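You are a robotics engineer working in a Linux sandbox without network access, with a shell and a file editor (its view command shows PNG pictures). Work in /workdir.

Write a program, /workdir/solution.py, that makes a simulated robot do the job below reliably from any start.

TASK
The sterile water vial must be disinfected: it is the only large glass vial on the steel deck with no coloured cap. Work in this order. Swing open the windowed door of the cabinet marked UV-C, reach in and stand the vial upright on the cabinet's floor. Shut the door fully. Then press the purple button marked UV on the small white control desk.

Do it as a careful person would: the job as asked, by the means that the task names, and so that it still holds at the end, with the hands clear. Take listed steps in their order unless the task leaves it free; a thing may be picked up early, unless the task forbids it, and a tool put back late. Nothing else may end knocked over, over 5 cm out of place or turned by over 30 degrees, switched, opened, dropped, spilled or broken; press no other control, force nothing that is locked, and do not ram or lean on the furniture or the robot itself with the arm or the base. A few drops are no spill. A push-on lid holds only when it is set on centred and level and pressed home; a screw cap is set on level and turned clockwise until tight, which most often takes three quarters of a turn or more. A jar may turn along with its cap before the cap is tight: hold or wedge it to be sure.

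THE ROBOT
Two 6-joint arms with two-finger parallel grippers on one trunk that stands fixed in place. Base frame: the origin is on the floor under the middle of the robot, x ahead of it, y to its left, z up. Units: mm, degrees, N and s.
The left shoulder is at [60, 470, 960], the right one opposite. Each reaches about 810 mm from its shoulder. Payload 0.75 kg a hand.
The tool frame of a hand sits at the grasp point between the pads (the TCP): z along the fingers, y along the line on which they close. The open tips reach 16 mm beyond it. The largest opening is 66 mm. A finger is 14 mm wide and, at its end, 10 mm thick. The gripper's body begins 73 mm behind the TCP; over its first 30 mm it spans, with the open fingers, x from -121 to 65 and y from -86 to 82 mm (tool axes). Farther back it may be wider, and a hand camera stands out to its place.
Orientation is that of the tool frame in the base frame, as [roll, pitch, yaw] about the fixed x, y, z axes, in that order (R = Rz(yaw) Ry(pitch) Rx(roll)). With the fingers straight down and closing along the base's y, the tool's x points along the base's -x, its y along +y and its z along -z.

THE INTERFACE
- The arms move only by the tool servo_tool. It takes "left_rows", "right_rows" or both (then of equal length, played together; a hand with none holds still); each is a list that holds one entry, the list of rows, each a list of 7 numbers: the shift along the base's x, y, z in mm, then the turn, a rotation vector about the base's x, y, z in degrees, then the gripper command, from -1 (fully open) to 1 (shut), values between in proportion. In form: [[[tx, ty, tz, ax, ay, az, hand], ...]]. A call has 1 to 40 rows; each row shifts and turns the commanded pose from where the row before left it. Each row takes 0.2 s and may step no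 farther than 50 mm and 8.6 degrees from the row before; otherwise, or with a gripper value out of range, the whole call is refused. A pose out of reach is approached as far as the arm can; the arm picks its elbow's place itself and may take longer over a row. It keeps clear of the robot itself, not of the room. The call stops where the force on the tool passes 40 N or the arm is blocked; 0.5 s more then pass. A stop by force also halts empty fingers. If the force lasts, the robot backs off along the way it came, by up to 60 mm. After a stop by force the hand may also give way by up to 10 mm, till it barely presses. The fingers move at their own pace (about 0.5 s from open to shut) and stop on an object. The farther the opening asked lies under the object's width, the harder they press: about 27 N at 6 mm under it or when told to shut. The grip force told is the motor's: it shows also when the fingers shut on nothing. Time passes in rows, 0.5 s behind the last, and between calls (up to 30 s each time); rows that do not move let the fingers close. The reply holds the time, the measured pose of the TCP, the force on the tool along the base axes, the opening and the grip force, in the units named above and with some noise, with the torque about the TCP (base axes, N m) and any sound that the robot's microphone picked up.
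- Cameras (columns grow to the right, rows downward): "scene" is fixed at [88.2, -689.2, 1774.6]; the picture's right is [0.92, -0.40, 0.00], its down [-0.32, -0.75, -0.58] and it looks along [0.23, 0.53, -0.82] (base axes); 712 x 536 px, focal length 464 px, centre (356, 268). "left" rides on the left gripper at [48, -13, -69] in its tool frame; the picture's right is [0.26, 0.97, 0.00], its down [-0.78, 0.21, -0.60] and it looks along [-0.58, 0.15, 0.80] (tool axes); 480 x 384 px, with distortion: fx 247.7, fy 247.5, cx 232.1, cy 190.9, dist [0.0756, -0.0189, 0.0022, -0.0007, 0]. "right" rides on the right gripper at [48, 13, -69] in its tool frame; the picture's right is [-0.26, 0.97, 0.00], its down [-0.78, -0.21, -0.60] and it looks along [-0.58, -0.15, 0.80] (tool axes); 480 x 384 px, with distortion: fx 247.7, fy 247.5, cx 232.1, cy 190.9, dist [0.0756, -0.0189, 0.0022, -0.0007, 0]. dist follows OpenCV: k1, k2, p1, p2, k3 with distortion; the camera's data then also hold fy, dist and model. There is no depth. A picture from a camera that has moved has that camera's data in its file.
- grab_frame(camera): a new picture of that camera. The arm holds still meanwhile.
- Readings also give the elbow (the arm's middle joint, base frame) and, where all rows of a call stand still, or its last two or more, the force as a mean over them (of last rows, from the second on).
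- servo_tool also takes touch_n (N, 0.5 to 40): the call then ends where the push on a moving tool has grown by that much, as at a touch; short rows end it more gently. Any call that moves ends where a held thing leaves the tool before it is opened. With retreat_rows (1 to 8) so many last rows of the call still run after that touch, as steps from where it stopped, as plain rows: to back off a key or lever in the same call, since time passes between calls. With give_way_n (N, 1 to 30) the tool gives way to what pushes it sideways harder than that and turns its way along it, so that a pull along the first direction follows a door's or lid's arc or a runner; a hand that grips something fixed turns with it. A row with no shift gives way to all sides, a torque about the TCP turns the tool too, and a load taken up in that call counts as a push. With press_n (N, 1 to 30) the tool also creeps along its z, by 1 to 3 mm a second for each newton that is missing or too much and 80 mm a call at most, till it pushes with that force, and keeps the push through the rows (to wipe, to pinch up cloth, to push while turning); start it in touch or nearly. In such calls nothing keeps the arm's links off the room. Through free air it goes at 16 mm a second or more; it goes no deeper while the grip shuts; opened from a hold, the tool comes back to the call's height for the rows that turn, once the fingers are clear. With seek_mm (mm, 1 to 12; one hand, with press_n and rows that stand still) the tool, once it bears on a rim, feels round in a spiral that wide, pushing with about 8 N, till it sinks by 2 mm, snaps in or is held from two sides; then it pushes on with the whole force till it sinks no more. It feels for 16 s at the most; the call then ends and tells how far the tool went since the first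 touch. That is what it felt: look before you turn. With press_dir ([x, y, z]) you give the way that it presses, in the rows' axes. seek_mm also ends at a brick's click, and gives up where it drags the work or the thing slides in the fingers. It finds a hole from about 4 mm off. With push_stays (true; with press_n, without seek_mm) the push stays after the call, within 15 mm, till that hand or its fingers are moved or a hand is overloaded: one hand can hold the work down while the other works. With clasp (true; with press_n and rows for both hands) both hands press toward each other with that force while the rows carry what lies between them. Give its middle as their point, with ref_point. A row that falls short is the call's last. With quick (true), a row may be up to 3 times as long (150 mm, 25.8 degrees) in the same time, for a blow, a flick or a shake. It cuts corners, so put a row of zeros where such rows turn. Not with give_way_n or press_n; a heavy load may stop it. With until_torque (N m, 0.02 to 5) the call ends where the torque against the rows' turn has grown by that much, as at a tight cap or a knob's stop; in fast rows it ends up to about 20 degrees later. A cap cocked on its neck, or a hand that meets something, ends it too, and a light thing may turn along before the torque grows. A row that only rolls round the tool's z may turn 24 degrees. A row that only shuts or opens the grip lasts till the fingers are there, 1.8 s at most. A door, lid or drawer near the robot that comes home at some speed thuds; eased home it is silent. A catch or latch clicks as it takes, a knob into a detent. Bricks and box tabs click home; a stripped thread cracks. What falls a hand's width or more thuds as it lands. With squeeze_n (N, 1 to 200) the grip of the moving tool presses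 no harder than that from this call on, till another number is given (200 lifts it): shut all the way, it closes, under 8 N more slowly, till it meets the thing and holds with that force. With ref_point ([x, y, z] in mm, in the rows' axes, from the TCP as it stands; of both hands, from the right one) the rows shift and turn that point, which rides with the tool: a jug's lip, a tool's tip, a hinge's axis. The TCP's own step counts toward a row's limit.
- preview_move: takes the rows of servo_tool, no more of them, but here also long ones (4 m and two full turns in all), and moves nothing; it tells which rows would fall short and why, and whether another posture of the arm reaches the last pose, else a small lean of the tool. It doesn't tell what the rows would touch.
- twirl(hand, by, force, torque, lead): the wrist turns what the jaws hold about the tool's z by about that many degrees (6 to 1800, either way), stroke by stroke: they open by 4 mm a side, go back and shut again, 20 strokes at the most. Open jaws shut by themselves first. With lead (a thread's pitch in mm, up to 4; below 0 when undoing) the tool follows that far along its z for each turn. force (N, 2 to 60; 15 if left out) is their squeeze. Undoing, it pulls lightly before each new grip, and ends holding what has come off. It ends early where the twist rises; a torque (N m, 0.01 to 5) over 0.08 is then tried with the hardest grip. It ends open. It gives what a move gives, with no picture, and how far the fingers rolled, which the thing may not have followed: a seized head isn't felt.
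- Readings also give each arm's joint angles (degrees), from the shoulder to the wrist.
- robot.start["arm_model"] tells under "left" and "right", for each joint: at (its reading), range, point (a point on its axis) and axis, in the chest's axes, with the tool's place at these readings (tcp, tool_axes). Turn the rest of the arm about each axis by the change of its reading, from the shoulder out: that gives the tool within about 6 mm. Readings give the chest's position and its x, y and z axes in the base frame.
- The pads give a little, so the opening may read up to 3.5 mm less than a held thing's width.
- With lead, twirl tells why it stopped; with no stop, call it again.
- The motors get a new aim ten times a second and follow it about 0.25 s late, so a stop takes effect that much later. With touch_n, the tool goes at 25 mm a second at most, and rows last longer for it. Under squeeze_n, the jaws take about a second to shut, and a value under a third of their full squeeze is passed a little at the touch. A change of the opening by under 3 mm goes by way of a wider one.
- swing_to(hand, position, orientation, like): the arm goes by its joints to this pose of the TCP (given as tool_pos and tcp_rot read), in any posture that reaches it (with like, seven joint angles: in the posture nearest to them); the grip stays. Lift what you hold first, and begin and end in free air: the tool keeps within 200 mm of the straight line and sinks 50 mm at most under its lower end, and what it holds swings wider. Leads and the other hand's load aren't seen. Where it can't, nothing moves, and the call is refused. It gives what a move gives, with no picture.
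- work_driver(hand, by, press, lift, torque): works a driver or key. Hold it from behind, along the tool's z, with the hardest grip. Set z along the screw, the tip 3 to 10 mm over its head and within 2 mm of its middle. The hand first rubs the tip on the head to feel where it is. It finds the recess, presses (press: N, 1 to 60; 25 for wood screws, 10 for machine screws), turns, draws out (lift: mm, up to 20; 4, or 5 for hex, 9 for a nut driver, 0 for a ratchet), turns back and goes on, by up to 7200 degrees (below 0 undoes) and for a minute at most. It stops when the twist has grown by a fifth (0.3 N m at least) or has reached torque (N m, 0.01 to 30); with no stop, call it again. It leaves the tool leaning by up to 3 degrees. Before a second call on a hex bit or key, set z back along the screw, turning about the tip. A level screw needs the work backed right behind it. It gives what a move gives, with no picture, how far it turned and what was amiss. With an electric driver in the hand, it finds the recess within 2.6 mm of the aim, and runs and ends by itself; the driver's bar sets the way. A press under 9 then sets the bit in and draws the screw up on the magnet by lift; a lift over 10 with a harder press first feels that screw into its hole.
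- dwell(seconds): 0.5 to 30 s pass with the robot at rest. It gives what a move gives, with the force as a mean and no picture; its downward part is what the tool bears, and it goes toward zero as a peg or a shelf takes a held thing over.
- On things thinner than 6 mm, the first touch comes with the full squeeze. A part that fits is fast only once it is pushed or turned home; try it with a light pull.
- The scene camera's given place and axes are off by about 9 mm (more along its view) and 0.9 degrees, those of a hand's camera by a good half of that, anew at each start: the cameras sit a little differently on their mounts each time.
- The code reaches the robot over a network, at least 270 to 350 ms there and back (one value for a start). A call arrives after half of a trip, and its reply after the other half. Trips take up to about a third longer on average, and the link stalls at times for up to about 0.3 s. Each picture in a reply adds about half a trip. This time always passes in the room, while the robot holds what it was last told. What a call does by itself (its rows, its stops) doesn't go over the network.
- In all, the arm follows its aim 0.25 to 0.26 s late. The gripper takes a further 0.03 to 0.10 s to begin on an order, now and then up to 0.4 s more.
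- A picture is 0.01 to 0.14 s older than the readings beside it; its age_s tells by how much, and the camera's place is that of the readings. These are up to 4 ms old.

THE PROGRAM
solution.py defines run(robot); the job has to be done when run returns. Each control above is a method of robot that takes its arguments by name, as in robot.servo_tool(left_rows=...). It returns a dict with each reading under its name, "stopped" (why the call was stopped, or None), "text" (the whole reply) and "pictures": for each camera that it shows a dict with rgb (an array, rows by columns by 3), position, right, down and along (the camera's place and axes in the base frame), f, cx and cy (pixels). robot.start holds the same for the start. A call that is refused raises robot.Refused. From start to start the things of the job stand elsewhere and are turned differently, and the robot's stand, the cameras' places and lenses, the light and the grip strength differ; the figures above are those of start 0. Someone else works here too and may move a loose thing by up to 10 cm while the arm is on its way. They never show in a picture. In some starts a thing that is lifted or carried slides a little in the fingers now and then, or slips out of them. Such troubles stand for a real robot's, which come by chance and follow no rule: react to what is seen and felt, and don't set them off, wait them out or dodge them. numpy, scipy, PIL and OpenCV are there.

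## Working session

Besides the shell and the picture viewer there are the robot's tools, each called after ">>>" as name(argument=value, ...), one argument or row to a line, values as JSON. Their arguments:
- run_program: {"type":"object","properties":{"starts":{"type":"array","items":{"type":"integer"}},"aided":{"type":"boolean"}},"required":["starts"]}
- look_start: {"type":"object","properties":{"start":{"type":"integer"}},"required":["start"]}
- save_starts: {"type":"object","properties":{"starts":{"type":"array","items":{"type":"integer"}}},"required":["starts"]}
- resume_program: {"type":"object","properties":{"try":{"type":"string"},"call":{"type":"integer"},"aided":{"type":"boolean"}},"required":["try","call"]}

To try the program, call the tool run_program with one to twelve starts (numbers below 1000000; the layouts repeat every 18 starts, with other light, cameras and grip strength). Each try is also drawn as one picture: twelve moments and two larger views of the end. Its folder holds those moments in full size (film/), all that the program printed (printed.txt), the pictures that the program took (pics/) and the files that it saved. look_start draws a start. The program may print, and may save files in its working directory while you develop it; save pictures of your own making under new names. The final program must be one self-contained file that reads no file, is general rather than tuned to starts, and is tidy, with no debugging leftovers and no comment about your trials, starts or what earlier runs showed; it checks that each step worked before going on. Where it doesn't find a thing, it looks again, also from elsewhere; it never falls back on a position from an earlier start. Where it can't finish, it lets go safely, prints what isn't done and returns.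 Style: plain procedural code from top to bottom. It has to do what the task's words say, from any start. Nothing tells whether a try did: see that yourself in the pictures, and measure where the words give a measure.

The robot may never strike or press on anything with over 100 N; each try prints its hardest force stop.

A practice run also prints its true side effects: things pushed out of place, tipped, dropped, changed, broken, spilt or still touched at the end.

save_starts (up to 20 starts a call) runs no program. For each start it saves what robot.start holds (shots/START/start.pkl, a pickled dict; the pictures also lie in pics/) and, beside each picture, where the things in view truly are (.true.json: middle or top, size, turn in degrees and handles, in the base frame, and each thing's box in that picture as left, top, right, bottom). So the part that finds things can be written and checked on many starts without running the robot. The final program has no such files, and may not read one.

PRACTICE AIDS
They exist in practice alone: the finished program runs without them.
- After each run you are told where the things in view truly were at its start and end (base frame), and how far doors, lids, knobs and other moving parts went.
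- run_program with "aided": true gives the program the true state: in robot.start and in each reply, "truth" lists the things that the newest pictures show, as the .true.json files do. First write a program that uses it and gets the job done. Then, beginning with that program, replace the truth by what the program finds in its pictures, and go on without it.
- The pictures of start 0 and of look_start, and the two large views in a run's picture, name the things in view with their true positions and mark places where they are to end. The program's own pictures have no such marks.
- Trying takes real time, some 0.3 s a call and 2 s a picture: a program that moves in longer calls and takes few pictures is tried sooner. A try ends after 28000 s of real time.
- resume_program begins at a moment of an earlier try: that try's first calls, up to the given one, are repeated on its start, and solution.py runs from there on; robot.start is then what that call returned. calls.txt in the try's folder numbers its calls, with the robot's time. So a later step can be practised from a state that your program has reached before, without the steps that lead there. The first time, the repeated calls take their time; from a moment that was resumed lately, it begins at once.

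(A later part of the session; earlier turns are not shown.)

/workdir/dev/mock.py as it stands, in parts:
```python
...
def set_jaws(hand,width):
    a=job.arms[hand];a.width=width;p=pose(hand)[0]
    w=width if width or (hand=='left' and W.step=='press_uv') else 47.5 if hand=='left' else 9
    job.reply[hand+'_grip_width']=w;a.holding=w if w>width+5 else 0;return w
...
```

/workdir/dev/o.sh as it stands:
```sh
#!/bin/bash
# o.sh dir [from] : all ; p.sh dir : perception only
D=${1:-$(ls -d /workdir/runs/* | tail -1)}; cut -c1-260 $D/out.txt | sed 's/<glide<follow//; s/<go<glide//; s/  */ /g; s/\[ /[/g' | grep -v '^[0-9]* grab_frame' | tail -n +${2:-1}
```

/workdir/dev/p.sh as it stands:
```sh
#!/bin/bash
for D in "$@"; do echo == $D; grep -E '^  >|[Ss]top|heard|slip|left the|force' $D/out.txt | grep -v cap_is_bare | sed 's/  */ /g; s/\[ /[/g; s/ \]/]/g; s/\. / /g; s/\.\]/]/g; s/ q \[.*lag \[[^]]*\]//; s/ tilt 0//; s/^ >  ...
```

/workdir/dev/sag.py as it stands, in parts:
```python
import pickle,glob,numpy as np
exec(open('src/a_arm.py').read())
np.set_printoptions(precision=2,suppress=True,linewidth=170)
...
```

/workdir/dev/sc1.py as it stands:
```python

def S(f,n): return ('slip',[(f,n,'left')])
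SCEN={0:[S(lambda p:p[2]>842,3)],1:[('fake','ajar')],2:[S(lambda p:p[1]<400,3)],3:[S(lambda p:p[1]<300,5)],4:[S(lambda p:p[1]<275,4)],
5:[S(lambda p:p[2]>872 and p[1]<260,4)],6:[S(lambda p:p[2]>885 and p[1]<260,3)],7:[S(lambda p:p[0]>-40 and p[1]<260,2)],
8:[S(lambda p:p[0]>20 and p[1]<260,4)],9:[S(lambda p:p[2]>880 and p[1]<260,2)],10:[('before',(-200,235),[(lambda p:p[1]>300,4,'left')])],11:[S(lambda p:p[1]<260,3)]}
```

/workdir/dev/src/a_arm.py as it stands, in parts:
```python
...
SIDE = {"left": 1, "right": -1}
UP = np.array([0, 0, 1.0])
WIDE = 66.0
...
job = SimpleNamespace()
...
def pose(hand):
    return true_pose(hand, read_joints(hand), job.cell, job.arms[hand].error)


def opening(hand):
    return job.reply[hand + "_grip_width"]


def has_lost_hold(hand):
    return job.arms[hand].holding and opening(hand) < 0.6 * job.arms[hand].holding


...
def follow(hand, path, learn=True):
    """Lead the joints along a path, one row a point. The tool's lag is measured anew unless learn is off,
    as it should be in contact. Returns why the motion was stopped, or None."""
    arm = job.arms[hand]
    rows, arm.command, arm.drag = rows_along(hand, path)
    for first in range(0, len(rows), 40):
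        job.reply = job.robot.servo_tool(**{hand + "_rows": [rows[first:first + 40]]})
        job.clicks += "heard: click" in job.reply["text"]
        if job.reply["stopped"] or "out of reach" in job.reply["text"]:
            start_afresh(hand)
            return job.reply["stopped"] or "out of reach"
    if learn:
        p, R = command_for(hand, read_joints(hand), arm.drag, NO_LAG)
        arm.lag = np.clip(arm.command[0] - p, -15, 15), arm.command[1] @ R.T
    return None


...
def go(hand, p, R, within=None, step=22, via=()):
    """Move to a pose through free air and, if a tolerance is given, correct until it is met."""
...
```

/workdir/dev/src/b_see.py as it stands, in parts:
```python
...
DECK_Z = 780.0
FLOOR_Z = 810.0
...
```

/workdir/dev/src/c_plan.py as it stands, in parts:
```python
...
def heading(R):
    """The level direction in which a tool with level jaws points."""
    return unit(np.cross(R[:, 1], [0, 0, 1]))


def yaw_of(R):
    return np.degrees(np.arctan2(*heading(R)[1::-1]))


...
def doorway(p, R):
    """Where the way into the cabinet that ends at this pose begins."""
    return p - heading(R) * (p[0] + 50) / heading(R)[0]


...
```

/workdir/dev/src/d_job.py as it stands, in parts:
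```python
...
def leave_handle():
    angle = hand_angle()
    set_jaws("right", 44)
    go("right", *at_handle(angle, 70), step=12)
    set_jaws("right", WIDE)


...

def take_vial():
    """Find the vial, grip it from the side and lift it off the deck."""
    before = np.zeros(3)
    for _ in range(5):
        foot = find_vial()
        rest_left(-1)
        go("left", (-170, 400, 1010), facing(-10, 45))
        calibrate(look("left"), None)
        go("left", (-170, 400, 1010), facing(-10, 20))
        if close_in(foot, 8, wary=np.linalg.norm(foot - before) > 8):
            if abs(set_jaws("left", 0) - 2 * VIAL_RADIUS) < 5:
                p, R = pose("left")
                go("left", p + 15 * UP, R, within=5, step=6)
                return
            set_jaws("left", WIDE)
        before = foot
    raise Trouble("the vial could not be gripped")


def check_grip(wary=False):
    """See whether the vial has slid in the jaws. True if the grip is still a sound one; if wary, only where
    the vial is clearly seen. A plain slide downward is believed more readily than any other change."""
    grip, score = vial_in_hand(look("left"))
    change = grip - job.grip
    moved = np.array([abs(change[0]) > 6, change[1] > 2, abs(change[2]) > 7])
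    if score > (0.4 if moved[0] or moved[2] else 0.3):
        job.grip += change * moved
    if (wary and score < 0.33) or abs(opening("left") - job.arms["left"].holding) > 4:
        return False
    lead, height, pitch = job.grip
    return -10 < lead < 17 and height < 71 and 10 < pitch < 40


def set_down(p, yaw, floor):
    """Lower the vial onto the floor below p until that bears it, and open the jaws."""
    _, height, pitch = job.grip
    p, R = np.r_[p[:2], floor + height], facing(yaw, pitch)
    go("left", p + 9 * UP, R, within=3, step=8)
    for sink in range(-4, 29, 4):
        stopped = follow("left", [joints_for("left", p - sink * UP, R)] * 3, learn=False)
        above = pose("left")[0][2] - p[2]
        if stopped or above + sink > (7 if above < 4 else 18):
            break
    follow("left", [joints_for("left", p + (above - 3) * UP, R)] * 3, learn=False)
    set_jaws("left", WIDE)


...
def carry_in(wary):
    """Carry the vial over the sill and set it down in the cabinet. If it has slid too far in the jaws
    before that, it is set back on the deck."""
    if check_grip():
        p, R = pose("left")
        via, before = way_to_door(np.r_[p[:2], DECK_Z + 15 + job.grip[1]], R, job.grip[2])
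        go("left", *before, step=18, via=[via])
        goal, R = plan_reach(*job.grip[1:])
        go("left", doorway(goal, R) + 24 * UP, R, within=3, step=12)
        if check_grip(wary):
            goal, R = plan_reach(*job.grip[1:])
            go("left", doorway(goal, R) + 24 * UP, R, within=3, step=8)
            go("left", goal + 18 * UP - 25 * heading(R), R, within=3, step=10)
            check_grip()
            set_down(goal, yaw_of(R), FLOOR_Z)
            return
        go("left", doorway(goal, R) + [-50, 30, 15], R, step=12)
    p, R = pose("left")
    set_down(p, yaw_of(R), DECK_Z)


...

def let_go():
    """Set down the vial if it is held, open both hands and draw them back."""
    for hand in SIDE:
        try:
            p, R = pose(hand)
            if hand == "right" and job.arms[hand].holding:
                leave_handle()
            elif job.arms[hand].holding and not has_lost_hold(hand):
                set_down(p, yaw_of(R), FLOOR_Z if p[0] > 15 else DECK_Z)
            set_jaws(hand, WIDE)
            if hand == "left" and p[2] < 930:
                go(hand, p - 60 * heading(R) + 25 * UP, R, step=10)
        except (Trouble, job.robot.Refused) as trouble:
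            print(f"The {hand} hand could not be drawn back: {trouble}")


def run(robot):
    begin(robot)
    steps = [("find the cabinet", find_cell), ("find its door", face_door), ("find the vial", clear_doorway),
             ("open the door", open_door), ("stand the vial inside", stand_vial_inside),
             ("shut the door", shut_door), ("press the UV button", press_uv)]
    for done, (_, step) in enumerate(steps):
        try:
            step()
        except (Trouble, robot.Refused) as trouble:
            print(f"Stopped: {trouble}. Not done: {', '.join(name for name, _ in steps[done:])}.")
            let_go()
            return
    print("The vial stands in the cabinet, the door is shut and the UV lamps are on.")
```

```bash
cd /workdir/dev; python - <<'E'
def sub(f,a,b):
    s=open('src/'+f).read(); assert s.count(a)==1,(f,a,s.count(a)); open('src/'+f,'w').write(s.replace(a,b))
sub('a_arm.py',"np.clip(arm.command[0] - p, -15, 15)","np.clip(arm.command[0] - p, [-15, -15, -6], 15)")
sub('d_job.py','''def take_vial():
''','''def carry_to(p, R, step):
    """Carry the vial to a pose. A hand that stays too high is left so: the vial may have slid down in the jaws
    and rest on what lies below it."""
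    go("left", p, R, step=step)
    here = pose("left")[0]
    p = np.r_[p[:2], max(p[2], here[2])]
    if np.linalg.norm(here - p) > 4:
        go("left", p, R, within=3, step=step)


def take_vial():
''')
sub('d_job.py','''go("left", p + 15 * UP, R, within=5, step=6)''','''carry_to(p + 15 * UP, R, 6)''')
sub('d_job.py','''    if score > (0.4 if moved[0] or moved[2] else 0.3):
        job.grip += change * moved
    if (wary and score < 0.33) or abs(opening("left") - job.arms["left"].holding) > 4:
''','''    seen = score > (0.4 if moved[0] or moved[2] else 0.3)
    if seen:
        job.grip += change * moved
    if (wary and not seen) or abs(opening("left") - job.arms["left"].holding) > 4:
''')
sub('d_job.py','''    go("left", p + 9 * UP, R, within=3, step=8)
''','''    carry_to(p + 9 * UP, R, 8)
''')
sub('d_job.py','''        go("left", doorway(goal, R) + 24 * UP, R, within=3, step=12)
''','''        carry_to(doorway(goal, R) + 24 * UP, R, 12)
''')
sub('d_job.py','''            go("left", doorway(goal, R) + 24 * UP, R, within=3, step=8)
            go("left", goal + 18 * UP - 25 * heading(R), R, within=3, step=10)
''','''            carry_to(doorway(goal, R) + 24 * UP, R, 8)
            carry_to(goal + 18 * UP - 25 * heading(R), R, 10)
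''')
a=open('src/d_job.py').read();i=a.index('def let_go');j=a.index('def run(')
new='''def let_go():
    """Set down the vial if it is held, open both hands and draw them back."""
    def attempt(action, *how):
        try:
            action(*how)
        except (Trouble, job.robot.Refused) as trouble:
            print(f"While letting go: {trouble}.")

    p, R = pose("left")
    if job.arms["left"].holding and not has_lost_hold("left"):
        attempt(set_down, p, yaw_of(R), FLOOR_Z if p[0] > 15 else DECK_Z)
    attempt(set_jaws, "left", WIDE)
    if p[2] < 930:
        attempt(go, "left", p - 60 * heading(R) + 25 * UP, R)
    if job.arms["right"].holding:
        attempt(leave_handle)


'''
open('src/d_job.py','w').write(a[:i]+new+a[j:])
E
sed -n '/^def carry_to/,/^def move_vial/p' src/d_job.py
```

```text
def carry_to(p, R, step):
    """Carry the vial to a pose. A hand that stays too high is left so: the vial may have slid down in the jaws
    and rest on what lies below it."""
    go("left", p, R, step=step)
    here = pose("left")[0]
    p = np.r_[p[:2], max(p[2], here[2])]
    if np.linalg.norm(here - p) > 4:
        go("left", p, R, within=3, step=step)


def take_vial():
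    """Find the vial, grip it from the side and lift it off the deck."""
    before = np.zeros(3)
    for _ in range(5):
        foot = find_vial()
        rest_left(-1)
        go("left", (-170, 400, 1010), facing(-10, 45))
        calibrate(look("left"), None)
        go("left", (-170, 400, 1010), facing(-10, 20))
        if close_in(foot, 8, wary=np.linalg.norm(foot - before) > 8):
            if abs(set_jaws("left", 0) - 2 * VIAL_RADIUS) < 5:
                p, R = pose("left")
                carry_to(p + 15 * UP, R, 6)
                return
            set_jaws("left", WIDE)
        before = foot
    raise Trouble("the vial could not be gripped")


def check_grip(wary=False):
    """See whether the vial has slid in the jaws. True if the grip is still a sound one; if wary, only where
    the vial is clearly seen. A plain slide downward is believed more readily than any other change."""
    grip, score = vial_in_hand(look("left"))
    change = grip - job.grip
    moved = np.array([abs(change[0]) > 6, change[1] > 2, abs(change[2]) > 7])
    seen = score > (0.4 if moved[0] or moved[2] else 0.3)
    if seen:
        job.grip += change * moved
    if (wary and not seen) or abs(opening("left") - job.arms["left"].holding) > 4:
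        return False
    lead, height, pitch = job.grip
    return -10 < lead < 17 and height < 71 and 10 < pitch < 40


def set_down(p, yaw, floor):
    """Lower the vial onto the floor below p until that bears it, and open the jaws."""
    _, height, pitch = job.grip
    p, R = np.r_[p[:2], floor + height], facing(yaw, pitch)
    carry_to(p + 9 * UP, R, 8)
    for sink in range(-4, 29, 4):
        stopped = follow("left", [joints_for("left", p - sink * UP, R)] * 3, learn=False)
        above = pose("left")[0][2] - p[2]
        if stopped or above + sink > (7 if above < 4 else 18):
            break
    follow("left", [joints_for("left", p + (above - 3) * UP, R)] * 3, learn=False)
    set_jaws("left", WIDE)


def carry_aside():
    """Carry the vial out of the door's way and set it down on the deck."""
    p, R = pose("left")
    aside = np.array([min(p[0], -90), 450, p[2]])
    go("left", aside, R, step=15, via=[(aside * [1, 0, 1] + p * [0, 1, 0], R)])
    check_grip()
    set_down(aside, yaw_of(R), DECK_Z)


def carry_in(wary):
    """Carry the vial over the sill and set it down in the cabinet. If it has slid too far in the jaws
    before that, it is set back on the deck."""
    if check_grip():
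        p, R = pose("left")
        via, before = way_to_door(np.r_[p[:2], DECK_Z + 15 + job.grip[1]], R, job.grip[2])
        go("left", *before, step=18, via=[via])
        goal, R = plan_reach(*job.grip[1:])
        carry_to(doorway(goal, R) + 24 * UP, R, 12)
        if check_grip(wary):
            goal, R = plan_reach(*job.grip[1:])
            carry_to(doorway(goal, R) + 24 * UP, R, 8)
            carry_to(goal + 18 * UP - 25 * heading(R), R, 10)
            check_grip()
            set_down(goal, yaw_of(R), FLOOR_Z)
            return
        go("left", doorway(goal, R) + [-50, 30, 15], R, step=12)
    p, R = pose("left")
    set_down(p, yaw_of(R), DECK_Z)


def move_vial(carry, *how):
```

```bash
cd /workdir/dev; python - <<'E'
a=open('src/d_job.py').read();i=a.index('def let_go');j=a.index('def run(')
new='''def let_go():
    """Set down the vial if it is held, open both hands and draw them back."""
    p, R = pose("left")
    try:
        if job.arms["left"].holding and not has_lost_hold("left"):
            set_down(p, yaw_of(R), FLOOR_Z if p[0] > 15 else DECK_Z)
        set_jaws("left", WIDE)
        if p[2] < 930:
            go("left", p - 60 * heading(R) + 25 * UP, R, step=10)
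        if job.arms["right"].holding:
            leave_handle()
    except (Trouble, job.robot.Refused) as trouble:
        print(f"The hands could not be drawn back: {trouble}.")
        for hand in SIDE:
            set_jaws(hand, WIDE)


'''
open('src/d_job.py','w').write(a[:i]+new+a[j:])
open('sc1.py','w').write('''
def S(f,n): return ('slip',[(f,n,'left')])
SCEN={4:[S(lambda p:p[1]<275,4)],8:[S(lambda p:p[0]>20 and p[1]<260,4)],11:[S(lambda p:p[1]<260,3)],
13:[S(lambda p:p[0]>0 and p[1]<260,3)],14:[S(lambda p:p[0]>10 and p[1]<260,3)],15:[S(lambda p:p[0]>-25 and p[1]<260,3)],16:[S(lambda p:p[2]>868 and p[1]<260,3)],
12:[S(lambda p:p[0]>62 and p[1]<260,4)]}
''')
E
timeout 400 python mock.py "[494]" "[-185,-285]" 3;  cat u5.py sc1.py > /tmp/u.py; ./mk.sh /tmp/u.py; cd ../runs; ../dev/p.sh 026_start140005 026_start140011 026_start140014 | cut -c1-1500
```

```text
494 -185 {'ok': 3} x 86 bend (25, 'face_door', 'r') elbow (52, 'stand_vial_inside', 'l')
494 -285 {'ok': 3} x 71 bend (22, 'face_door', 'r') elbow (43, 'stand_vial_inside', 'l')
== 026_start140005
SCEN 1 fake ajar;mount l [6.8 -3.8 1.2] 1.0 3;mount r [-3 1.9 -1.4] 0.99 3;on_deck [-216 437.6] 0.75=[-217 438];on_deck [-216.4 439.2] 0.61=[-217 438];on_deck [-216.4 437.2] 0.76=[-217 438];on_deck [-216.8 438.8] 0.61=[-217 438];plan_grasp -95 20;near [-213.5 436.1 783.2] 0.48=[-217 438];near [-212.8 436 784.2] 0.48=[-217 438];near [-212.9 439 780.2] 0.45=[-217 438];near [-213.1 436.3 783.2] 0.48=[-217 438];in_hand [7.8 54.1 19.6] 0.5=[-216 438 795];in_hand [7.8 54.4 19.2] 0.56=[-41 185 836];in_hand [7.8 54.4 19.6] 0.55=[64 168 829];near [94.4 163.8 813.6] 0.53=[89 163 810];FAKE AJAR;see_door_angle 8.8;see_door_angle 8.4;click;see_door_angle -0.2;window_glow 1.02;click;window_glow 2.0;
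== 026_start140011
SCEN 7 slip ;mount l [-0.7 1 3] 1.0 3;mount r [0 -2.1 -6.8] 1.0 5;on_deck [-76.8 422.8] 0.52=[-76 422];on_deck [-77.2 422.4] 0.54=[-76 422];on_deck [-76.4 422.8] 0.54=[-76 422];on_deck [-77.2 422.4] 0.55=[-76 422];plan_grasp 0 20;near [-75.7 421.8 781] 0.41=[-76 422];near [-69.5 421.2 782.4] 0.41=[-76 422];near [-80.9 422.1 777.2] 0.46=[-76 422];near [-77.4 422.1 778.8] 0.5=[-76 422];in_hand [4.5 59.5 19.2] 0.44=[-73 417 797];in_hand [5.1 58 17.6] 0.55=[-45 184 835];FAKE SLIP 1 12;near [44.6 185 809.2] 0.13=[-11 171];near [40.7 178.1 803.8] 0.15=[-11 171];near [40.1 199.7 811.8] 0.26=[-11 171];on_deck [-195.2 536] 0.23=[-11 171];on_deck [-8 172] 0.36=[-11 171];on_deck [-10.8 171.2] 0.74=[-11 171];plan_grasp -5 20;near [-12.3 170.9 781] 0.6=[-11 171];near [-6.2 168.7 781.6] 0.54=[-11 171];near [-7.5 170.2 781.6] 0.47=[-11 171];near [-13.2 171.3 776.8] 0.55=[-11 171];in_hand [3.6 59.2 17.6] 0.54=[-11 170 796];in_hand [2.1 60.7 17.6] 0.53=[-47 186 834];in_hand [3.9 58.9 18.4] 0.53=[57 168 829];near [78.5 165.4 807] 0.47=[84 165 810];click;see_door_angle -0.0;window_glow 1.45;click;window_glow 2.87;
== 026_start140014
SCEN 10 before [(<function <lambda> at 0x7f7038813e20>, 4, 'left')];mount l [0.9 -4.1 -2.5] 1.0 3;mount r [5.1 1.5 5.9] 0.97 3;on_deck [-192 352] 0.49=[-193 352];on_deck [-191.6 354] 0.59=[-193 352];plan_grasp -75 20;near [-192.5 358.2 784.8] 0.48=[-193 352];near [-192.6 359.2 779.6] 0.39=[-193 352];near [-191.9 357.4 779.4] 0.38=[-193 352];near [-191.7 356.8 778.8] 0.49=[-193 352];RELOCATED [-200 235];on_deck [-200 230] 0.38=[-201 230];on_deck [-201.6 232] 0.58=[-201 230];on_deck [-198.8 539.2] 0.21=[-201 230];on_deck [-203.2 232] 0.48=[-201 230];on_deck [-201.2 232] 0.59=[-201 230];plan_grasp -80 20;near [-201.2 235.9 783.6] 0.44=[-201 230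];near [-200.7 236.2 779.8] 0.33=[-201 230];near [-198 227 783] 0.35=[-201 230];near [-200.7 234.9 778.2] 0.5=[-201 230];FAKE SLIP 5 17;on_deck [-199.2 280] 0.54=[-199 280];on_deck [-199.2 282] 0.58=[-199 280];on_deck [-199.2 280] 0.54=[-199 280];on_deck [-198.4 282] 0.59=[-199 280];plan_grasp -80 20;near [-198.4 284.7 783] 0.57=[-199 280];near [-199.3 290.1 780.8] 0.52=[-199 280];near [-198.4 285.9 779.4] 0.46=[-199 280];near [-198.3 285.3 777.8] 0.49=[-199 280];in_hand [12.3 53.5 18.4] 0.47=[-196 277 797] tilt 1;in_hand [9.6 55.3 17.2] 0.53=[-41 184 835] tilt 1;in_hand [12.3 53.5 18.4] 0.53=[67 168 830];near [88.8 164 811.8] 0.5=[91 165 810];click;see_door_angle -0.0;window_glow 1.03;click;window_glow 2.16;
```

>>> run_program(
  starts=[140008,140012,140015,140016,140017,140018,140019,140020],
  aided=true,
)

```text
start 140008: the program ran to its end; ended at 352 s after 180 calls; force stops 0; side effects: none; picture: runs/027_start140008/film.png
truly, at the start (base frame, mm): ultraviolet cabinet door middle [500.0, -135.0, 930.0], turned to 0.0 degrees (shut 0.0, open 120.0); sterile water vial middle [446.0, 241.0, 833.0], turned 21.0 degrees; ultraviolet start button middle [511.0, 137.0, 822.0], slid to -0.0 (shut 0.0, open 4.0); label print button middle [511.0, 96.0, 822.0], slid to -0.0 (shut 0.0, open 4.0); carousel index button middle [511.0, 177.0, 822.0], slid to -0.0 (shut 0.0, open 4.0); right mixer button middle [511.0, 218.0, 822.0], slid to -0.0 (shut 0.0, open 4.0); left mixer button middle [511.0, 259.0, 822.0], slid to -0.0 (shut 0.0, open 4.0); mix time dial middle [573.0, 160.0, 828.0], turned to -60.0 degrees (shut -60.0, open 60.0); cell power switch middle [583.0, 250.0, 838.0], turned to 22.0 degrees (shut -22.0, open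 22.0); right cell drawer middle [340.0, 30.0, 635.0], slid to 0.0 (shut 0.0, open 360.0); spray bottle trigger middle [695.0, 160.0, 960.0], turned to -0.0 degrees (shut 0.0, open 20.0); flip cap middle [553.0, 382.0, 893.0], turned -96.0 degrees
truly, at the end (base frame, mm): ultraviolet cabinet door middle [500.0, -135.0, 930.0], turned to -0.0 degrees (shut 0.0, open 120.0); ultraviolet start button middle [511.0, 137.0, 822.0], slid to -0.0 (shut 0.0, open 4.0); carousel index button middle [511.0, 177.0, 822.0], slid to -0.0 (shut 0.0, open 4.0); label print button middle [511.0, 96.0, 822.0], slid to -0.0 (shut 0.0, open 4.0); right mixer button middle [511.0, 218.0, 822.0], slid to -0.0 (shut 0.0, open 4.0); left mixer button middle [511.0, 259.0, 822.0], slid to -0.0 (shut 0.0, open 4.0); mix time dial middle [573.0, 160.0, 828.0], turned to -60.0 degrees (shut -60.0, open 60.0); cell power switch middle [583.0, 250.0, 838.0], turned to 22.0 degrees (shut -22.0, open 22.0); flip cap middle [553.0, 382.0, 893.0], turned -96.0 degrees; spray bottle trigger middle [695.0, 160.0, 960.0], turned to -0.0 degrees (shut 0.0, open 20.0); large meropenem vial middle [553.0, 382.0, 837.0], turned -96.0 degrees; flip cap middle [564.0, 450.0, 893.0], turned -111.0 degrees
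truly, parts that move: ultraviolet cabinet door turns from 0 (shut) to 120 (open) degrees: 0 at the start, 0 to 80 on the way, -0 at the end; ultraviolet start button slides from 0 (shut) to 4 (open) mm: -0 at the start, -0 to 4 on the way, -0 at the end; label print button slides from 0 (shut) to 4 (open) mm: -0 at the start, -0 to -0 on the way, -0 at the end; carousel index button slides from 0 (shut) to 4 (open) mm: -0 at the start, -0 to -0 on the way, -0 at the end; right mixer button slides from 0 (shut) to 4 (open) mm: -0 at the start, -0 to -0 on the way, -0 at the end; left mixer button slides from 0 (shut) to 4 (open) mm: -0 at the start, -0 to -0 on the way, -0 at the end; mix time dial turns from -60 (shut) to 60 (open) degrees: -60 at the start, -60 to -60 on the way, -60 at the end; cell power switch turns from -22 (shut) to 22 (open) degrees: 22 at the start, 22 to 22 on the way, 22 at the end
The vial stands in the cabinet, the door is shut and the UV lamps are on.

start 140012: the program ran to its end; ended at 228 s after 107 calls; force stops 0; side effects: none; picture: runs/027_start140012/film.png
truly, at the start (base frame, mm): ultraviolet cabinet door middle [500.0, -35.0, 930.0], turned to 0.0 degrees (shut 0.0, open 120.0); sterile water vial middle [297.0, 225.0, 833.0], turned 68.0 degrees; ultraviolet start button middle [511.0, 237.0, 822.0], slid to -0.0 (shut 0.0, open 4.0); label print button middle [511.0, 196.0, 822.0], slid to -0.0 (shut 0.0, open 4.0); carousel index button middle [511.0, 277.0, 822.0], slid to -0.0 (shut 0.0, open 4.0); right mixer button middle [511.0, 318.0, 822.0], slid to -0.0 (shut 0.0, open 4.0); left mixer button middle [511.0, 359.0, 822.0], slid to -0.0 (shut 0.0, open 4.0); mix time dial middle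 [573.0, 260.0, 828.0], turned to -60.0 degrees (shut -60.0, open 60.0); spray bottle trigger middle [695.0, 260.0, 960.0], turned to -0.0 degrees (shut 0.0, open 20.0); cell power switch middle [583.0, 350.0, 838.0], turned to 22.0 degrees (shut -22.0, open 22.0)
truly, at the end (base frame, mm): ultraviolet cabinet door middle [500.0, -35.0, 930.0], turned to -0.0 degrees (shut 0.0, open 120.0); ultraviolet start button middle [511.0, 237.0, 822.0], slid to -0.0 (shut 0.0, open 4.0); carousel index button middle [511.0, 277.0, 822.0], slid to -0.0 (shut 0.0, open 4.0); label print button middle [511.0, 196.0, 822.0], slid to -0.0 (shut 0.0, open 4.0); right mixer button middle [511.0, 318.0, 822.0], slid to -0.0 (shut 0.0, open 4.0); left mixer button middle [511.0, 359.0, 822.0], slid to -0.0 (shut 0.0, open 4.0); mix time dial middle [573.0, 260.0, 828.0], turned to -60.0 degrees (shut -60.0, open 60.0); cell power switch middle [583.0, 350.0, 838.0], turned to 22.0 degrees (shut -22.0, open 22.0); flip cap middle [553.0, 482.0, 893.0], turned -96.0 degrees; spray bottle trigger middle [695.0, 260.0, 960.0], turned to -0.0 degrees (shut 0.0, open 20.0); large meropenem vial middle [553.0, 482.0, 837.0], turned -96.0 degrees; flip cap middle [564.0, 550.0, 893.0], turned -111.0 degrees
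truly, parts that move: ultraviolet cabinet door turns from 0 (shut) to 120 (open) degrees: 0 at the start, 0 to 80 on the way, -0 at the end; ultraviolet start button slides from 0 (shut) to 4 (open) mm: -0 at the start, -0 to 4 on the way, -0 at the end; label print button slides from 0 (shut) to 4 (open) mm: -0 at the start, -0 to -0 on the way, -0 at the end; carousel index button slides from 0 (shut) to 4 (open) mm: -0 at the start, -0 to -0 on the way, -0 at the end; right mixer button slides from 0 (shut) to 4 (open) mm: -0 at the start, -0 to -0 on the way, -0 at the end; left mixer button slides from 0 (shut) to 4 (open) mm: -0 at the start, -0 to -0 on the way, -0 at the end; mix time dial turns from -60 (shut) to 60 (open) degrees: -60 at the start, -60 to -60 on the way, -60 at the end; spray bottle trigger turns from 0 (shut) to 20 (open) degrees: -0 at the start, -0 to -0 on the way, -0 at the end
The vial stands in the cabinet, the door is shut and the UV lamps are on.

start 140015: the program ran to its end; ended at 307 s after 152 calls; force stops 0; side effects: none; picture: runs/027_start140015/film.png
truly, at the start (base frame, mm): ultraviolet cabinet door middle [550.0, -85.0, 930.0], turned to 0.0 degrees (shut 0.0, open 120.0); sterile water vial middle [347.0, 162.0, 833.0], turned -103.0 degrees; ultraviolet start button middle [561.0, 187.0, 822.0], slid to -0.0 (shut 0.0, open 4.0); label print button middle [561.0, 146.0, 822.0], slid to -0.0 (shut 0.0, open 4.0); carousel index button middle [561.0, 227.0, 822.0], slid to -0.0 (shut 0.0, open 4.0); right mixer button middle [561.0, 268.0, 822.0], slid to -0.0 (shut 0.0, open 4.0); left mixer button middle [561.0, 309.0, 822.0], slid to -0.0 (shut 0.0, open 4.0); mix time dial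 middle [623.0, 210.0, 828.0], turned to -60.0 degrees (shut -60.0, open 60.0)
truly, at the end (base frame, mm): ultraviolet cabinet door middle [550.0, -85.0, 930.0], turned to 0.0 degrees (shut 0.0, open 120.0); ultraviolet start button middle [561.0, 187.0, 822.0], slid to -0.0 (shut 0.0, open 4.0); carousel index button middle [561.0, 227.0, 822.0], slid to -0.0 (shut 0.0, open 4.0); label print button middle [561.0, 146.0, 822.0], slid to -0.0 (shut 0.0, open 4.0); right mixer button middle [561.0, 268.0, 822.0], slid to -0.0 (shut 0.0, open 4.0); left mixer button middle [561.0, 309.0, 822.0], slid to -0.0 (shut 0.0, open 4.0); mix time dial middle [623.0, 210.0, 828.0], turned to -60.0 degrees (shut -60.0, open 60.0); cell power switch middle [633.0, 300.0, 838.0], turned to 22.0 degrees (shut -22.0, open 22.0); flip cap middle [603.0, 432.0, 893.0], turned -96.0 degrees; spray bottle trigger middle [745.0, 210.0, 960.0], turned to -0.0 degrees (shut 0.0, open 20.0); large meropenem vial middle [603.0, 432.0, 837.0], turned -96.0 degrees; flip cap middle [614.0, 500.0, 893.0], turned -111.0 degrees
truly, parts that move: ultraviolet cabinet door turns from 0 (shut) to 120 (open) degrees: 0 at the start, 0 to 80.8 on the way, 0 at the end; ultraviolet start button slides from 0 (shut) to 4 (open) mm: -0 at the start, -0 to 4 on the way, -0 at the end; label print button slides from 0 (shut) to 4 (open) mm: -0 at the start, -0 to -0 on the way, -0 at the end; carousel index button slides from 0 (shut) to 4 (open) mm: -0 at the start, -0 to -0 on the way, -0 at the end; right mixer button slides from 0 (shut) to 4 (open) mm: -0 at the start, -0 to -0 on the way, -0 at the end; left mixer button slides from 0 (shut) to 4 (open) mm: -0 at the start, -0 to -0 on the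 way, -0 at the end; mix time dial turns from -60 (shut) to 60 (open) degrees: -60 at the start, -60 to -60 on the way, -60 at the end; cell power switch turns from -22 (shut) to 22 (open) degrees: 22 at the start, 22 to 22 on the way, 22 at the end
The vial stands in the cabinet, the door is shut and the UV lamps are on.

start 140016: the program ran to its end; ended at 210 s after 106 calls; force stops 0; side effects: none; picture: runs/027_start140016/film.png
truly, at the start (base frame, mm): ultraviolet cabinet door middle [500.0, -35.0, 930.0], turned to 0.0 degrees (shut 0.0, open 120.0); sterile water vial middle [355.0, 323.0, 833.0], turned -21.0 degrees; ultraviolet start button middle [511.0, 237.0, 822.0], slid to -0.0 (shut 0.0, open 4.0); label print button middle [511.0, 196.0, 822.0], slid to -0.0 (shut 0.0, open 4.0); carousel index button middle [511.0, 277.0, 822.0], slid to -0.0 (shut 0.0, open 4.0); right mixer button middle [511.0, 318.0, 822.0], slid to -0.0 (shut 0.0, open 4.0); left mixer button middle [511.0, 359.0, 822.0], slid to -0.0 (shut 0.0, open 4.0); mix time dial middle [573.0, 260.0, 828.0], turned to -60.0 degrees (shut -60.0, open 60.0); cell power switch middle [583.0, 350.0, 838.0], turned to 22.0 degrees (shut -22.0, open 22.0); spray bottle trigger middle [695.0, 260.0, 960.0], turned to -0.0 degrees (shut 0.0, open 20.0); flip cap middle [553.0, 482.0, 893.0], turned -96.0 degrees; spray bottle middle [700.0, 230.0, 892.0], turned -80.0 degrees; large meropenem vial middle [553.0, 482.0, 837.0], turned -96.0 degrees; flip cap middle [564.0, 550.0, 893.0], turned -111.0 degrees
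truly, at the end (base frame, mm): ultraviolet cabinet door middle [500.0, -35.0, 930.0], turned to 0.0 degrees (shut 0.0, open 120.0); ultraviolet start button middle [511.0, 237.0, 822.0], slid to -0.0 (shut 0.0, open 4.0); carousel index button middle [511.0, 277.0, 822.0], slid to -0.0 (shut 0.0, open 4.0); label print button middle [511.0, 196.0, 822.0], slid to -0.0 (shut 0.0, open 4.0); right mixer button middle [511.0, 318.0, 822.0], slid to -0.0 (shut 0.0, open 4.0); left mixer button middle [511.0, 359.0, 822.0], slid to -0.0 (shut 0.0, open 4.0); mix time dial middle [573.0, 260.0, 828.0], turned to -60.0 degrees (shut -60.0, open 60.0); cell power switch middle [583.0, 350.0, 838.0], turned to 22.0 degrees (shut -22.0, open 22.0); flip cap middle [553.0, 482.0, 893.0], turned -96.0 degrees; spray bottle trigger middle [695.0, 260.0, 960.0], turned to -0.0 degrees (shut 0.0, open 20.0); large meropenem vial middle [553.0, 482.0, 837.0], turned -96.0 degrees; flip cap middle [564.0, 550.0, 893.0], turned -111.0 degrees
truly, parts that move: ultraviolet cabinet door turns from 0 (shut) to 120 (open) degrees: 0 at the start, 0 to 80.1 on the way, 0 at the end; ultraviolet start button slides from 0 (shut) to 4 (open) mm: -0 at the start, -0 to 4 on the way, -0 at the end; label print button slides from 0 (shut) to 4 (open) mm: -0 at the start, -0 to -0 on the way, -0 at the end; carousel index button slides from 0 (shut) to 4 (open) mm: -0 at the start, -0 to -0 on the way, -0 at the end; right mixer button slides from 0 (shut) to 4 (open) mm: -0 at the start, -0 to -0 on the way, -0 at the end; left mixer button slides from 0 (shut) to 4 (open) mm: -0 at the start, -0 to -0 on the way, -0 at the end; mix time dial turns from -60 (shut) to 60 (open) degrees: -60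 at the start, -60 to -60 on the way, -60 at the end; cell power switch turns from -22 (shut) to 22 (open) degrees: 22 at the start, 22 to 22 on the way, 22 at the end
The vial stands in the cabinet, the door is shut and the UV lamps are on.

start 140017: the program ran to its end; ended at 195 s after 99 calls; force stops 0; side effects: vial shelf tipped; vial shelf was dropped, not set down; picture: runs/027_start140017/film.png
truly, at the start (base frame, mm): ultraviolet cabinet door middle [500.0, -135.0, 930.0], turned to 0.0 degrees (shut 0.0, open 120.0); sterile water vial middle [360.0, 124.0, 833.0], turned 31.0 degrees; ultraviolet start button middle [511.0, 136.0, 822.0], slid to -0.0 (shut 0.0, open 4.0); label print button middle [511.0, 96.0, 822.0], slid to -0.0 (shut 0.0, open 4.0); carousel index button middle [511.0, 177.0, 822.0], slid to -0.0 (shut 0.0, open 4.0); right mixer button middle [511.0, 218.0, 822.0], slid to -0.0 (shut 0.0, open 4.0); left mixer button middle [511.0, 259.0, 822.0], slid to -0.0 (shut 0.0, open 4.0); mix time dial middle [573.0, 160.0, 828.0], turned to -60.0 degrees (shut -60.0, open 60.0); cell power switch middle [583.0, 250.0, 838.0], turned to 22.0 degrees (shut -22.0, open 22.0); flip cap middle [553.0, 382.0, 893.0], turned -96.0 degrees; spray bottle trigger middle [695.0, 160.0, 960.0], turned to -0.0 degrees (shut 0.0, open 20.0); large meropenem vial middle [553.0, 382.0, 837.0], turned -96.0 degrees; spray bottle middle [700.0, 130.0, 892.0], turned -80.0 degrees; flip cap middle [564.0, 450.0, 893.0], turned -111.0 degrees
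truly, at the end (base frame, mm): ultraviolet cabinet door middle [347.0, -255.0, 930.0], turned to 80.7 degrees (shut 0.0, open 120.0); sterile water vial middle [423.0, -69.0, 804.0], turned 81.0 degrees; UV cabinet floor top [615.0, -140.0, 810.0], turned -90.0 degrees; ultraviolet start button middle [511.0, 136.0, 822.0], slid to -0.0 (shut 0.0, open 4.0); label print button middle [511.0, 96.0, 822.0], slid to -0.0 (shut 0.0, open 4.0); carousel index button middle [511.0, 177.0, 822.0], slid to -0.0 (shut 0.0, open 4.0); mix time dial middle [573.0, 160.0, 828.0], turned to -60.0 degrees (shut -60.0, open 60.0); right mixer button middle [511.0, 218.0, 822.0], slid to -0.0 (shut 0.0, open 4.0); left mixer button middle [511.0, 259.0, 822.0], slid to -0.0 (shut 0.0, open 4.0); right cell drawer middle [340.0, 30.0, 635.0], slid to 0.0 (shut 0.0, open 360.0); cell power switch middle [583.0, 250.0, 838.0], turned to 22.0 degrees (shut -22.0, open 22.0); spray bottle trigger middle [695.0, 160.0, 960.0], turned to -0.0 degrees (shut 0.0, open 20.0); spray bottle middle [700.0, 130.0, 892.0], turned -80.0 degrees; flip cap middle [553.0, 382.0, 893.0], turned -96.0 degrees
truly, parts that move: ultraviolet cabinet door turns from 0 (shut) to 120 (open) degrees: 0 at the start, 0 to 80.7 on the way, 80.7 at the end; ultraviolet start button slides from 0 (shut) to 4 (open) mm: -0 at the start, -0 to -0 on the way, -0 at the end; label print button slides from 0 (shut) to 4 (open) mm: -0 at the start, -0 to -0 on the way, -0 at the end; carousel index button slides from 0 (shut) to 4 (open) mm: -0 at the start, -0 to -0 on the way, -0 at the end; right mixer button slides from 0 (shut) to 4 (open) mm: -0 at the start, -0 to -0 on the way, -0 at the end; left mixer button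 slides from 0 (shut) to 4 (open) mm: -0 at the start, -0 to -0 on the way, -0 at the end; mix time dial turns from -60 (shut) to 60 (open) degrees: -60 at the start, -60 to -60 on the way, -60 at the end; cell power switch turns from -22 (shut) to 22 (open) degrees: 22 at the start, 22 to 22 on the way, 22 at the end
Stopped: no vial without a coloured cap was seen standing on the deck. Not done: stand the vial inside, shut the door, press the UV button.

start 140018: the program ran to its end; ended at 212 s after 102 calls; force stops 0; side effects: vial shelf tipped; picture: runs/027_start140018/film.png
truly, at the start (base frame, mm): ultraviolet cabinet door middle [550.0, -85.0, 930.0], turned to 0.0 degrees (shut 0.0, open 120.0); sterile water vial middle [320.0, 153.0, 833.0], turned 89.0 degrees; ultraviolet start button middle [561.0, 187.0, 822.0], slid to -0.0 (shut 0.0, open 4.0); label print button middle [561.0, 146.0, 822.0], slid to -0.0 (shut 0.0, open 4.0); carousel index button middle [561.0, 227.0, 822.0], slid to -0.0 (shut 0.0, open 4.0); right mixer button middle [561.0, 268.0, 822.0], slid to -0.0 (shut 0.0, open 4.0); left mixer button middle [561.0, 309.0, 822.0], slid to -0.0 (shut 0.0, open 4.0); mix time dial middle [623.0, 210.0, 828.0], turned to -60.0 degrees (shut -60.0, open 60.0)
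truly, at the end (base frame, mm): ultraviolet cabinet door middle [397.0, -205.0, 930.0], turned to 80.8 degrees (shut 0.0, open 120.0); sterile water vial middle [490.0, 4.0, 804.0], turned 113.0 degrees; UV cabinet floor top [665.0, -90.0, 810.0], turned -90.0 degrees; ultraviolet start button middle [561.0, 187.0, 822.0], slid to -0.0 (shut 0.0, open 4.0); label print button middle [561.0, 146.0, 822.0], slid to -0.0 (shut 0.0, open 4.0); carousel index button middle [561.0, 227.0, 822.0], slid to -0.0 (shut 0.0, open 4.0); mix time dial middle [623.0, 210.0, 828.0], turned to -60.0 degrees (shut -60.0, open 60.0); right mixer button middle [561.0, 268.0, 822.0], slid to -0.0 (shut 0.0, open 4.0); left mixer button middle [561.0, 309.0, 822.0], slid to -0.0 (shut 0.0, open 4.0); right cell drawer middle [390.0, 80.0, 635.0], slid to 0.0 (shut 0.0, open 360.0); cell power switch middle [633.0, 300.0, 838.0], turned to 22.0 degrees (shut -22.0, open 22.0); spray bottle trigger middle [745.0, 210.0, 960.0], turned to -0.0 degrees (shut 0.0, open 20.0); spray bottle middle [750.0, 180.0, 892.0], turned -80.0 degrees
truly, parts that move: ultraviolet cabinet door turns from 0 (shut) to 120 (open) degrees: 0 at the start, 0 to 80.9 on the way, 80.8 at the end; ultraviolet start button slides from 0 (shut) to 4 (open) mm: -0 at the start, -0 to -0 on the way, -0 at the end; label print button slides from 0 (shut) to 4 (open) mm: -0 at the start, -0 to -0 on the way, -0 at the end; carousel index button slides from 0 (shut) to 4 (open) mm: -0 at the start, -0 to -0 on the way, -0 at the end; right mixer button slides from 0 (shut) to 4 (open) mm: -0 at the start, -0 to -0 on the way, -0 at the end; left mixer button slides from 0 (shut) to 4 (open) mm: -0 at the start, -0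 to -0 on the way, -0 at the end; mix time dial turns from -60 (shut) to 60 (open) degrees: -60 at the start, -60 to -60 on the way, -60 at the end; cell power switch turns from -22 (shut) to 22 (open) degrees: 22 at the start, 22 to 22 on the way, 22 at the end
Stopped: no vial without a coloured cap was seen standing on the deck. Not done: stand the vial inside, shut the door, press the UV button.

start 140019: the program ran to its end; ended at 206 s after 98 calls; force stops 0; side effects: vial shelf tipped; vial shelf was dropped, not set down; picture: runs/027_start140019/film.png
truly, at the start (base frame, mm): ultraviolet cabinet door middle [550.0, -85.0, 930.0], turned to 0.0 degrees (shut 0.0, open 120.0); sterile water vial middle [327.0, 169.0, 833.0], turned 2.0 degrees; ultraviolet start button middle [561.0, 187.0, 822.0], slid to -0.0 (shut 0.0, open 4.0); label print button middle [561.0, 146.0, 822.0], slid to -0.0 (shut 0.0, open 4.0); carousel index button middle [561.0, 227.0, 822.0], slid to -0.0 (shut 0.0, open 4.0); right mixer button middle [561.0, 268.0, 822.0], slid to -0.0 (shut 0.0, open 4.0); left mixer button middle [561.0, 309.0, 822.0], slid to -0.0 (shut 0.0, open 4.0); mix time dial middle [623.0, 210.0, 828.0], turned to -60.0 degrees (shut -60.0, open 60.0); cell power switch middle [633.0, 300.0, 838.0], turned to 22.0 degrees (shut -22.0, open 22.0); right cell drawer middle [390.0, 80.0, 635.0], slid to 0.0 (shut 0.0, open 360.0); flip cap middle [603.0, 432.0, 893.0], turned -96.0 degrees; spray bottle trigger middle [745.0, 210.0, 960.0], turned to -0.0 degrees (shut 0.0, open 20.0)
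truly, at the end (base frame, mm): ultraviolet cabinet door middle [397.0, -204.0, 930.0], turned to 80.4 degrees (shut 0.0, open 120.0); sterile water vial middle [473.0, -121.0, 804.0], turned -119.0 degrees; UV cabinet floor top [665.0, -90.0, 810.0], turned -90.0 degrees; ultraviolet start button middle [561.0, 187.0, 822.0], slid to -0.0 (shut 0.0, open 4.0); label print button middle [561.0, 146.0, 822.0], slid to -0.0 (shut 0.0, open 4.0); carousel index button middle [561.0, 227.0, 822.0], slid to -0.0 (shut 0.0, open 4.0); right mixer button middle [561.0, 268.0, 822.0], slid to -0.0 (shut 0.0, open 4.0); left mixer button middle [561.0, 309.0, 822.0], slid to -0.0 (shut 0.0, open 4.0); mix time dial middle [623.0, 210.0, 828.0], turned to -60.0 degrees (shut -60.0, open 60.0); cell power switch middle [633.0, 300.0, 838.0], turned to 22.0 degrees (shut -22.0, open 22.0); spray bottle trigger middle [745.0, 210.0, 960.0], turned to -0.0 degrees (shut 0.0, open 20.0); flip cap middle [603.0, 432.0, 893.0], turned -96.0 degrees
truly, parts that move: ultraviolet cabinet door turns from 0 (shut) to 120 (open) degrees: 0 at the start, 0 to 80.4 on the way, 80.4 at the end; ultraviolet start button slides from 0 (shut) to 4 (open) mm: -0 at the start, -0 to -0 on the way, -0 at the end; label print button slides from 0 (shut) to 4 (open) mm: -0 at the start, -0 to -0 on the way, -0 at the end; carousel index button slides from 0 (shut) to 4 (open) mm: -0 at the start, -0 to -0 on the way, -0 at the end; right mixer button slides from 0 (shut) to 4 (open) mm: -0 at the start, -0 to -0 on the way, -0 at the end; left mixer button slides from 0 (shut) to 4 (open) mm: -0 at the start, -0 to -0 on the way, -0 at the end; mix time dial turns from -60 (shut) to 60 (open)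 degrees: -60 at the start, -60 to -60 on the way, -60 at the end; cell power switch turns from -22 (shut) to 22 (open) degrees: 22 at the start, 22 to 22 on the way, 22 at the end
Stopped: no vial without a coloured cap was seen standing on the deck. Not done: stand the vial inside, shut the door, press the UV button.

start 140020: the program ran to its end; ended at 314 s after 151 calls; force stops 0; side effects: none; picture: runs/027_start140020/film.png
truly, at the start (base frame, mm): ultraviolet cabinet door middle [500.0, -135.0, 930.0], turned to 0.0 degrees (shut 0.0, open 120.0); sterile water vial middle [382.0, 304.0, 833.0], turned -136.0 degrees; ultraviolet start button middle [511.0, 137.0, 822.0], slid to -0.0 (shut 0.0, open 4.0); label print button middle [511.0, 96.0, 822.0], slid to -0.0 (shut 0.0, open 4.0); carousel index button middle [511.0, 177.0, 822.0], slid to -0.0 (shut 0.0, open 4.0); right mixer button middle [511.0, 218.0, 822.0], slid to -0.0 (shut 0.0, open 4.0); left mixer button middle [511.0, 259.0, 822.0], slid to -0.0 (shut 0.0, open 4.0); mix time dial middle [573.0, 160.0, 828.0], turned to -60.0 degrees (shut -60.0, open 60.0); cell power switch middle [583.0, 250.0, 838.0], turned to 22.0 degrees (shut -22.0, open 22.0); spray bottle trigger middle [695.0, 160.0, 960.0], turned to -0.0 degrees (shut 0.0, open 20.0)
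truly, at the end (base frame, mm): ultraviolet cabinet door middle [500.0, -135.0, 930.0], turned to -0.0 degrees (shut 0.0, open 120.0); ultraviolet start button middle [511.0, 137.0, 822.0], slid to -0.0 (shut 0.0, open 4.0); carousel index button middle [511.0, 177.0, 822.0], slid to -0.0 (shut 0.0, open 4.0); label print button middle [511.0, 96.0, 822.0], slid to -0.0 (shut 0.0, open 4.0); right mixer button middle [511.0, 218.0, 822.0], slid to -0.0 (shut 0.0, open 4.0); left mixer button middle [511.0, 259.0, 822.0], slid to -0.0 (shut 0.0, open 4.0); mix time dial middle [573.0, 160.0, 828.0], turned to -60.0 degrees (shut -60.0, open 60.0); cell power switch middle [583.0, 250.0, 838.0], turned to 22.0 degrees (shut -22.0, open 22.0); flip cap middle [553.0, 382.0, 893.0], turned -96.0 degrees; spray bottle trigger middle [695.0, 160.0, 960.0], turned to -0.0 degrees (shut 0.0, open 20.0); large meropenem vial middle [553.0, 382.0, 837.0], turned -96.0 degrees; flip cap middle [564.0, 450.0, 893.0], turned -111.0 degrees
truly, parts that move: ultraviolet cabinet door turns from 0 (shut) to 120 (open) degrees: 0 at the start, 0 to 79.6 on the way, -0 at the end; ultraviolet start button slides from 0 (shut) to 4 (open) mm: -0 at the start, -0 to 4 on the way, -0 at the end; label print button slides from 0 (shut) to 4 (open) mm: -0 at the start, -0 to -0 on the way, -0 at the end; carousel index button slides from 0 (shut) to 4 (open) mm: -0 at the start, -0 to -0 on the way, -0 at the end; right mixer button slides from 0 (shut) to 4 (open) mm: -0 at the start, -0 to -0 on the way, -0 at the end; left mixer button slides from 0 (shut) to 4 (open) mm: -0 at the start, -0 to -0 on the way, -0 at the end; mix time dial turns from -60 (shut) to 60 (open) degrees: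 -60 at the start, -60 to -60 on the way, -60 at the end; cell power switch turns from -22 (shut) to 22 (open) degrees: 22 at the start, 22 to 22 on the way, 22 at the end
The vial stands in the cabinet, the door is shut and the UV lamps are on.
```

```bash
cd /workdir/runs; for n in 140008 140012 140015 140016 140020; do echo -n "$n: "; grep -E 'vial_near|in_hand|FAKE' 027_start$n/out.txt | sed 's/  */ /g; s/ > vial_//; s/ tilt 0//' | tail -4 | tr '\n' ';'; echo; done; /workdir/dev/o.sh 027_start140016 | sed -n '/carry_in/,/draw_back/p' | sed 's/stand_vial_inside<move_vial<//; s/ q \[[^]]*\]//' | cut -c1-150 | head -20
```

```text
140008: in_hand [ 4.8 60.4 17.2] 0.6 TRUE [-42. 219. 842.] tilt 1;in_hand [ 7.2 58.3 16.4] 0.54 TRUE [ 25. 200. 831.];near [ 53.2 191.9 811.8] 0.57 TRUE [ 49. 194. 810.];near [ 75. 183. 811.8] 0.56 TRUE [ 71. 185. 810.];
140012: near [ 75.7 164.5 813.8] 0.36 TRUE [ 46. 172. 810.];near [ 82.9 178.9 814.6] 0.37 TRUE [ 46. 172. 810.];near [ 43. 173.2 808.2] 0.57 TRUE [ 46. 172. 810.];near [117.5 163.2 809.4] 0.51 TRUE [120. 162. 810.];
140015: in_hand [ 4.5 57.7 17.6] 0.53 TRUE [-41. 217. 845.] tilt 1;in_hand [ 6. 56.8 18.4] 0.52 TRUE [ 32. 200. 830.] tilt 1;near [ 57.1 197.5 810.4] 0.5 TRUE [ 58. 196. 810.];near [ 80.9 191.2 810.4] 0.56 TRUE [ 82. 190. 810.];
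140016:  > FAKE SLIP 0 5;near [ 69.6 168.9 809.8] 0.4 TRUE [ 69. 168. 810.];near [ 67.5 168.3 809.6] 0.45 TRUE [ 69. 168. 810.];near [121.4 158.6 811. ] 0.51 TRUE [118. 160. 810.];
140020: in_hand [ 3.6 60.7 17.6] 0.53 TRUE [-45. 220. 847.] tilt 1;in_hand [ 3.9 60.7 18. ] 0.52 TRUE [ 28. 203. 831.] tilt 1;near [ 47. 197.6 804.6] 0.53 TRUE [ 52. 195. 810.];near [ 83.4 184.5 808.4] 0.56 TRUE [ 79. 182. 810.];
56 111 carry_in l [-71. 212.4 856.2] [-9.3 19.8 -0.2] F [-7 14 5] w 47.4 32.3 lag [1 -4 3] 
57 113 carry_in l [-48.2 185.1 890.2] [-9.3 19.9 -0.2] F [-8 16 4] w 47.4 32.0 lag [2 0 1] 
 > vial_in_hand [5.7 58. 18.8] 0.49 TRUE [-41. 184. 832.] tilt 0
59 115 carry_in l [-51.1 186.1 889.2] [-8.6 20.3 0.2] F [2 -2 -9] w 47.4 32.2 lag [0 0 3] 
60 118 carry_in l [56.4 169. 893.6] [-9.1 19.8 -0.2] F [-15 20 5] w 47.4 32.1 lag [1 0 7] 
 > vial_in_hand [4.2 58.9 18. ] 0.49 TRUE [64. 168. 836.] tilt 1
 > FAKE SLIP 0 5
62 122 carry_in l [81.1 163.5 883.4] [-9.5 19.3 -0.8] F [-9 11 6] w 47.8 31.9 lag [0 -1 0] 
63 123 carry_in l [82.1 163.8 883. ] [-9.2 19.1 -0.8] F [-12 17 10] w 47.8 32.0 lag [-1 1 -6] 
64 124 carry_in l [82.1 163.7 883. ] [-9.3 18.8 -0.8] F [3 -1 11] w 47.8 31.8 lag [-1 1 -6] 
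65 126 carry_in l [82.1 163.8 883. ] [-9.2 18.8 -0.9] F [6 -5 12] w 47.8 31.9 lag [-1 1 -6] 
66 127 carry_in l [80.4 165.1 883.3] [-9. 19.8 -0.3] F [14 -19 -5] w 47.8 31.9 lag [-1 1 -6] 
67 129 carry_in l [79.6 165.6 881.7] [-9. 20. 0.2] F [10 -13 -3] w 65.9 0.1 lag [-1 1 -6] 
68 131 stand_vial_inside<draw_back<go l [24. 177.4 873.2] [-8.7 20.8 1.2] F [13 -19 -8] w 65.9 0.1 lag [-1 1 -6] 
```

```bash
cd /workdir/dev; cat src/*.py > ../solution.py; cd ..; python -m py_compile solution.py; wc solution.py; grep -n -i -E 'truth|debug|todo|trial|start [0-9]|open\(|pickle|earlier' solution.py; awk 'length>120' solution.py | wc -l
```

```text
 1342  8070 59506 solution.py
737:        trials = peaks[:, None] + scale * steps
738:        scores = vial_scores(view, edges, *place(np.vstack(trials)), max(1, scale * blur)).reshape(len(peaks), -1)
739:        peaks = trials[np.arange(len(peaks)), scores.argmax(1)]
0
```

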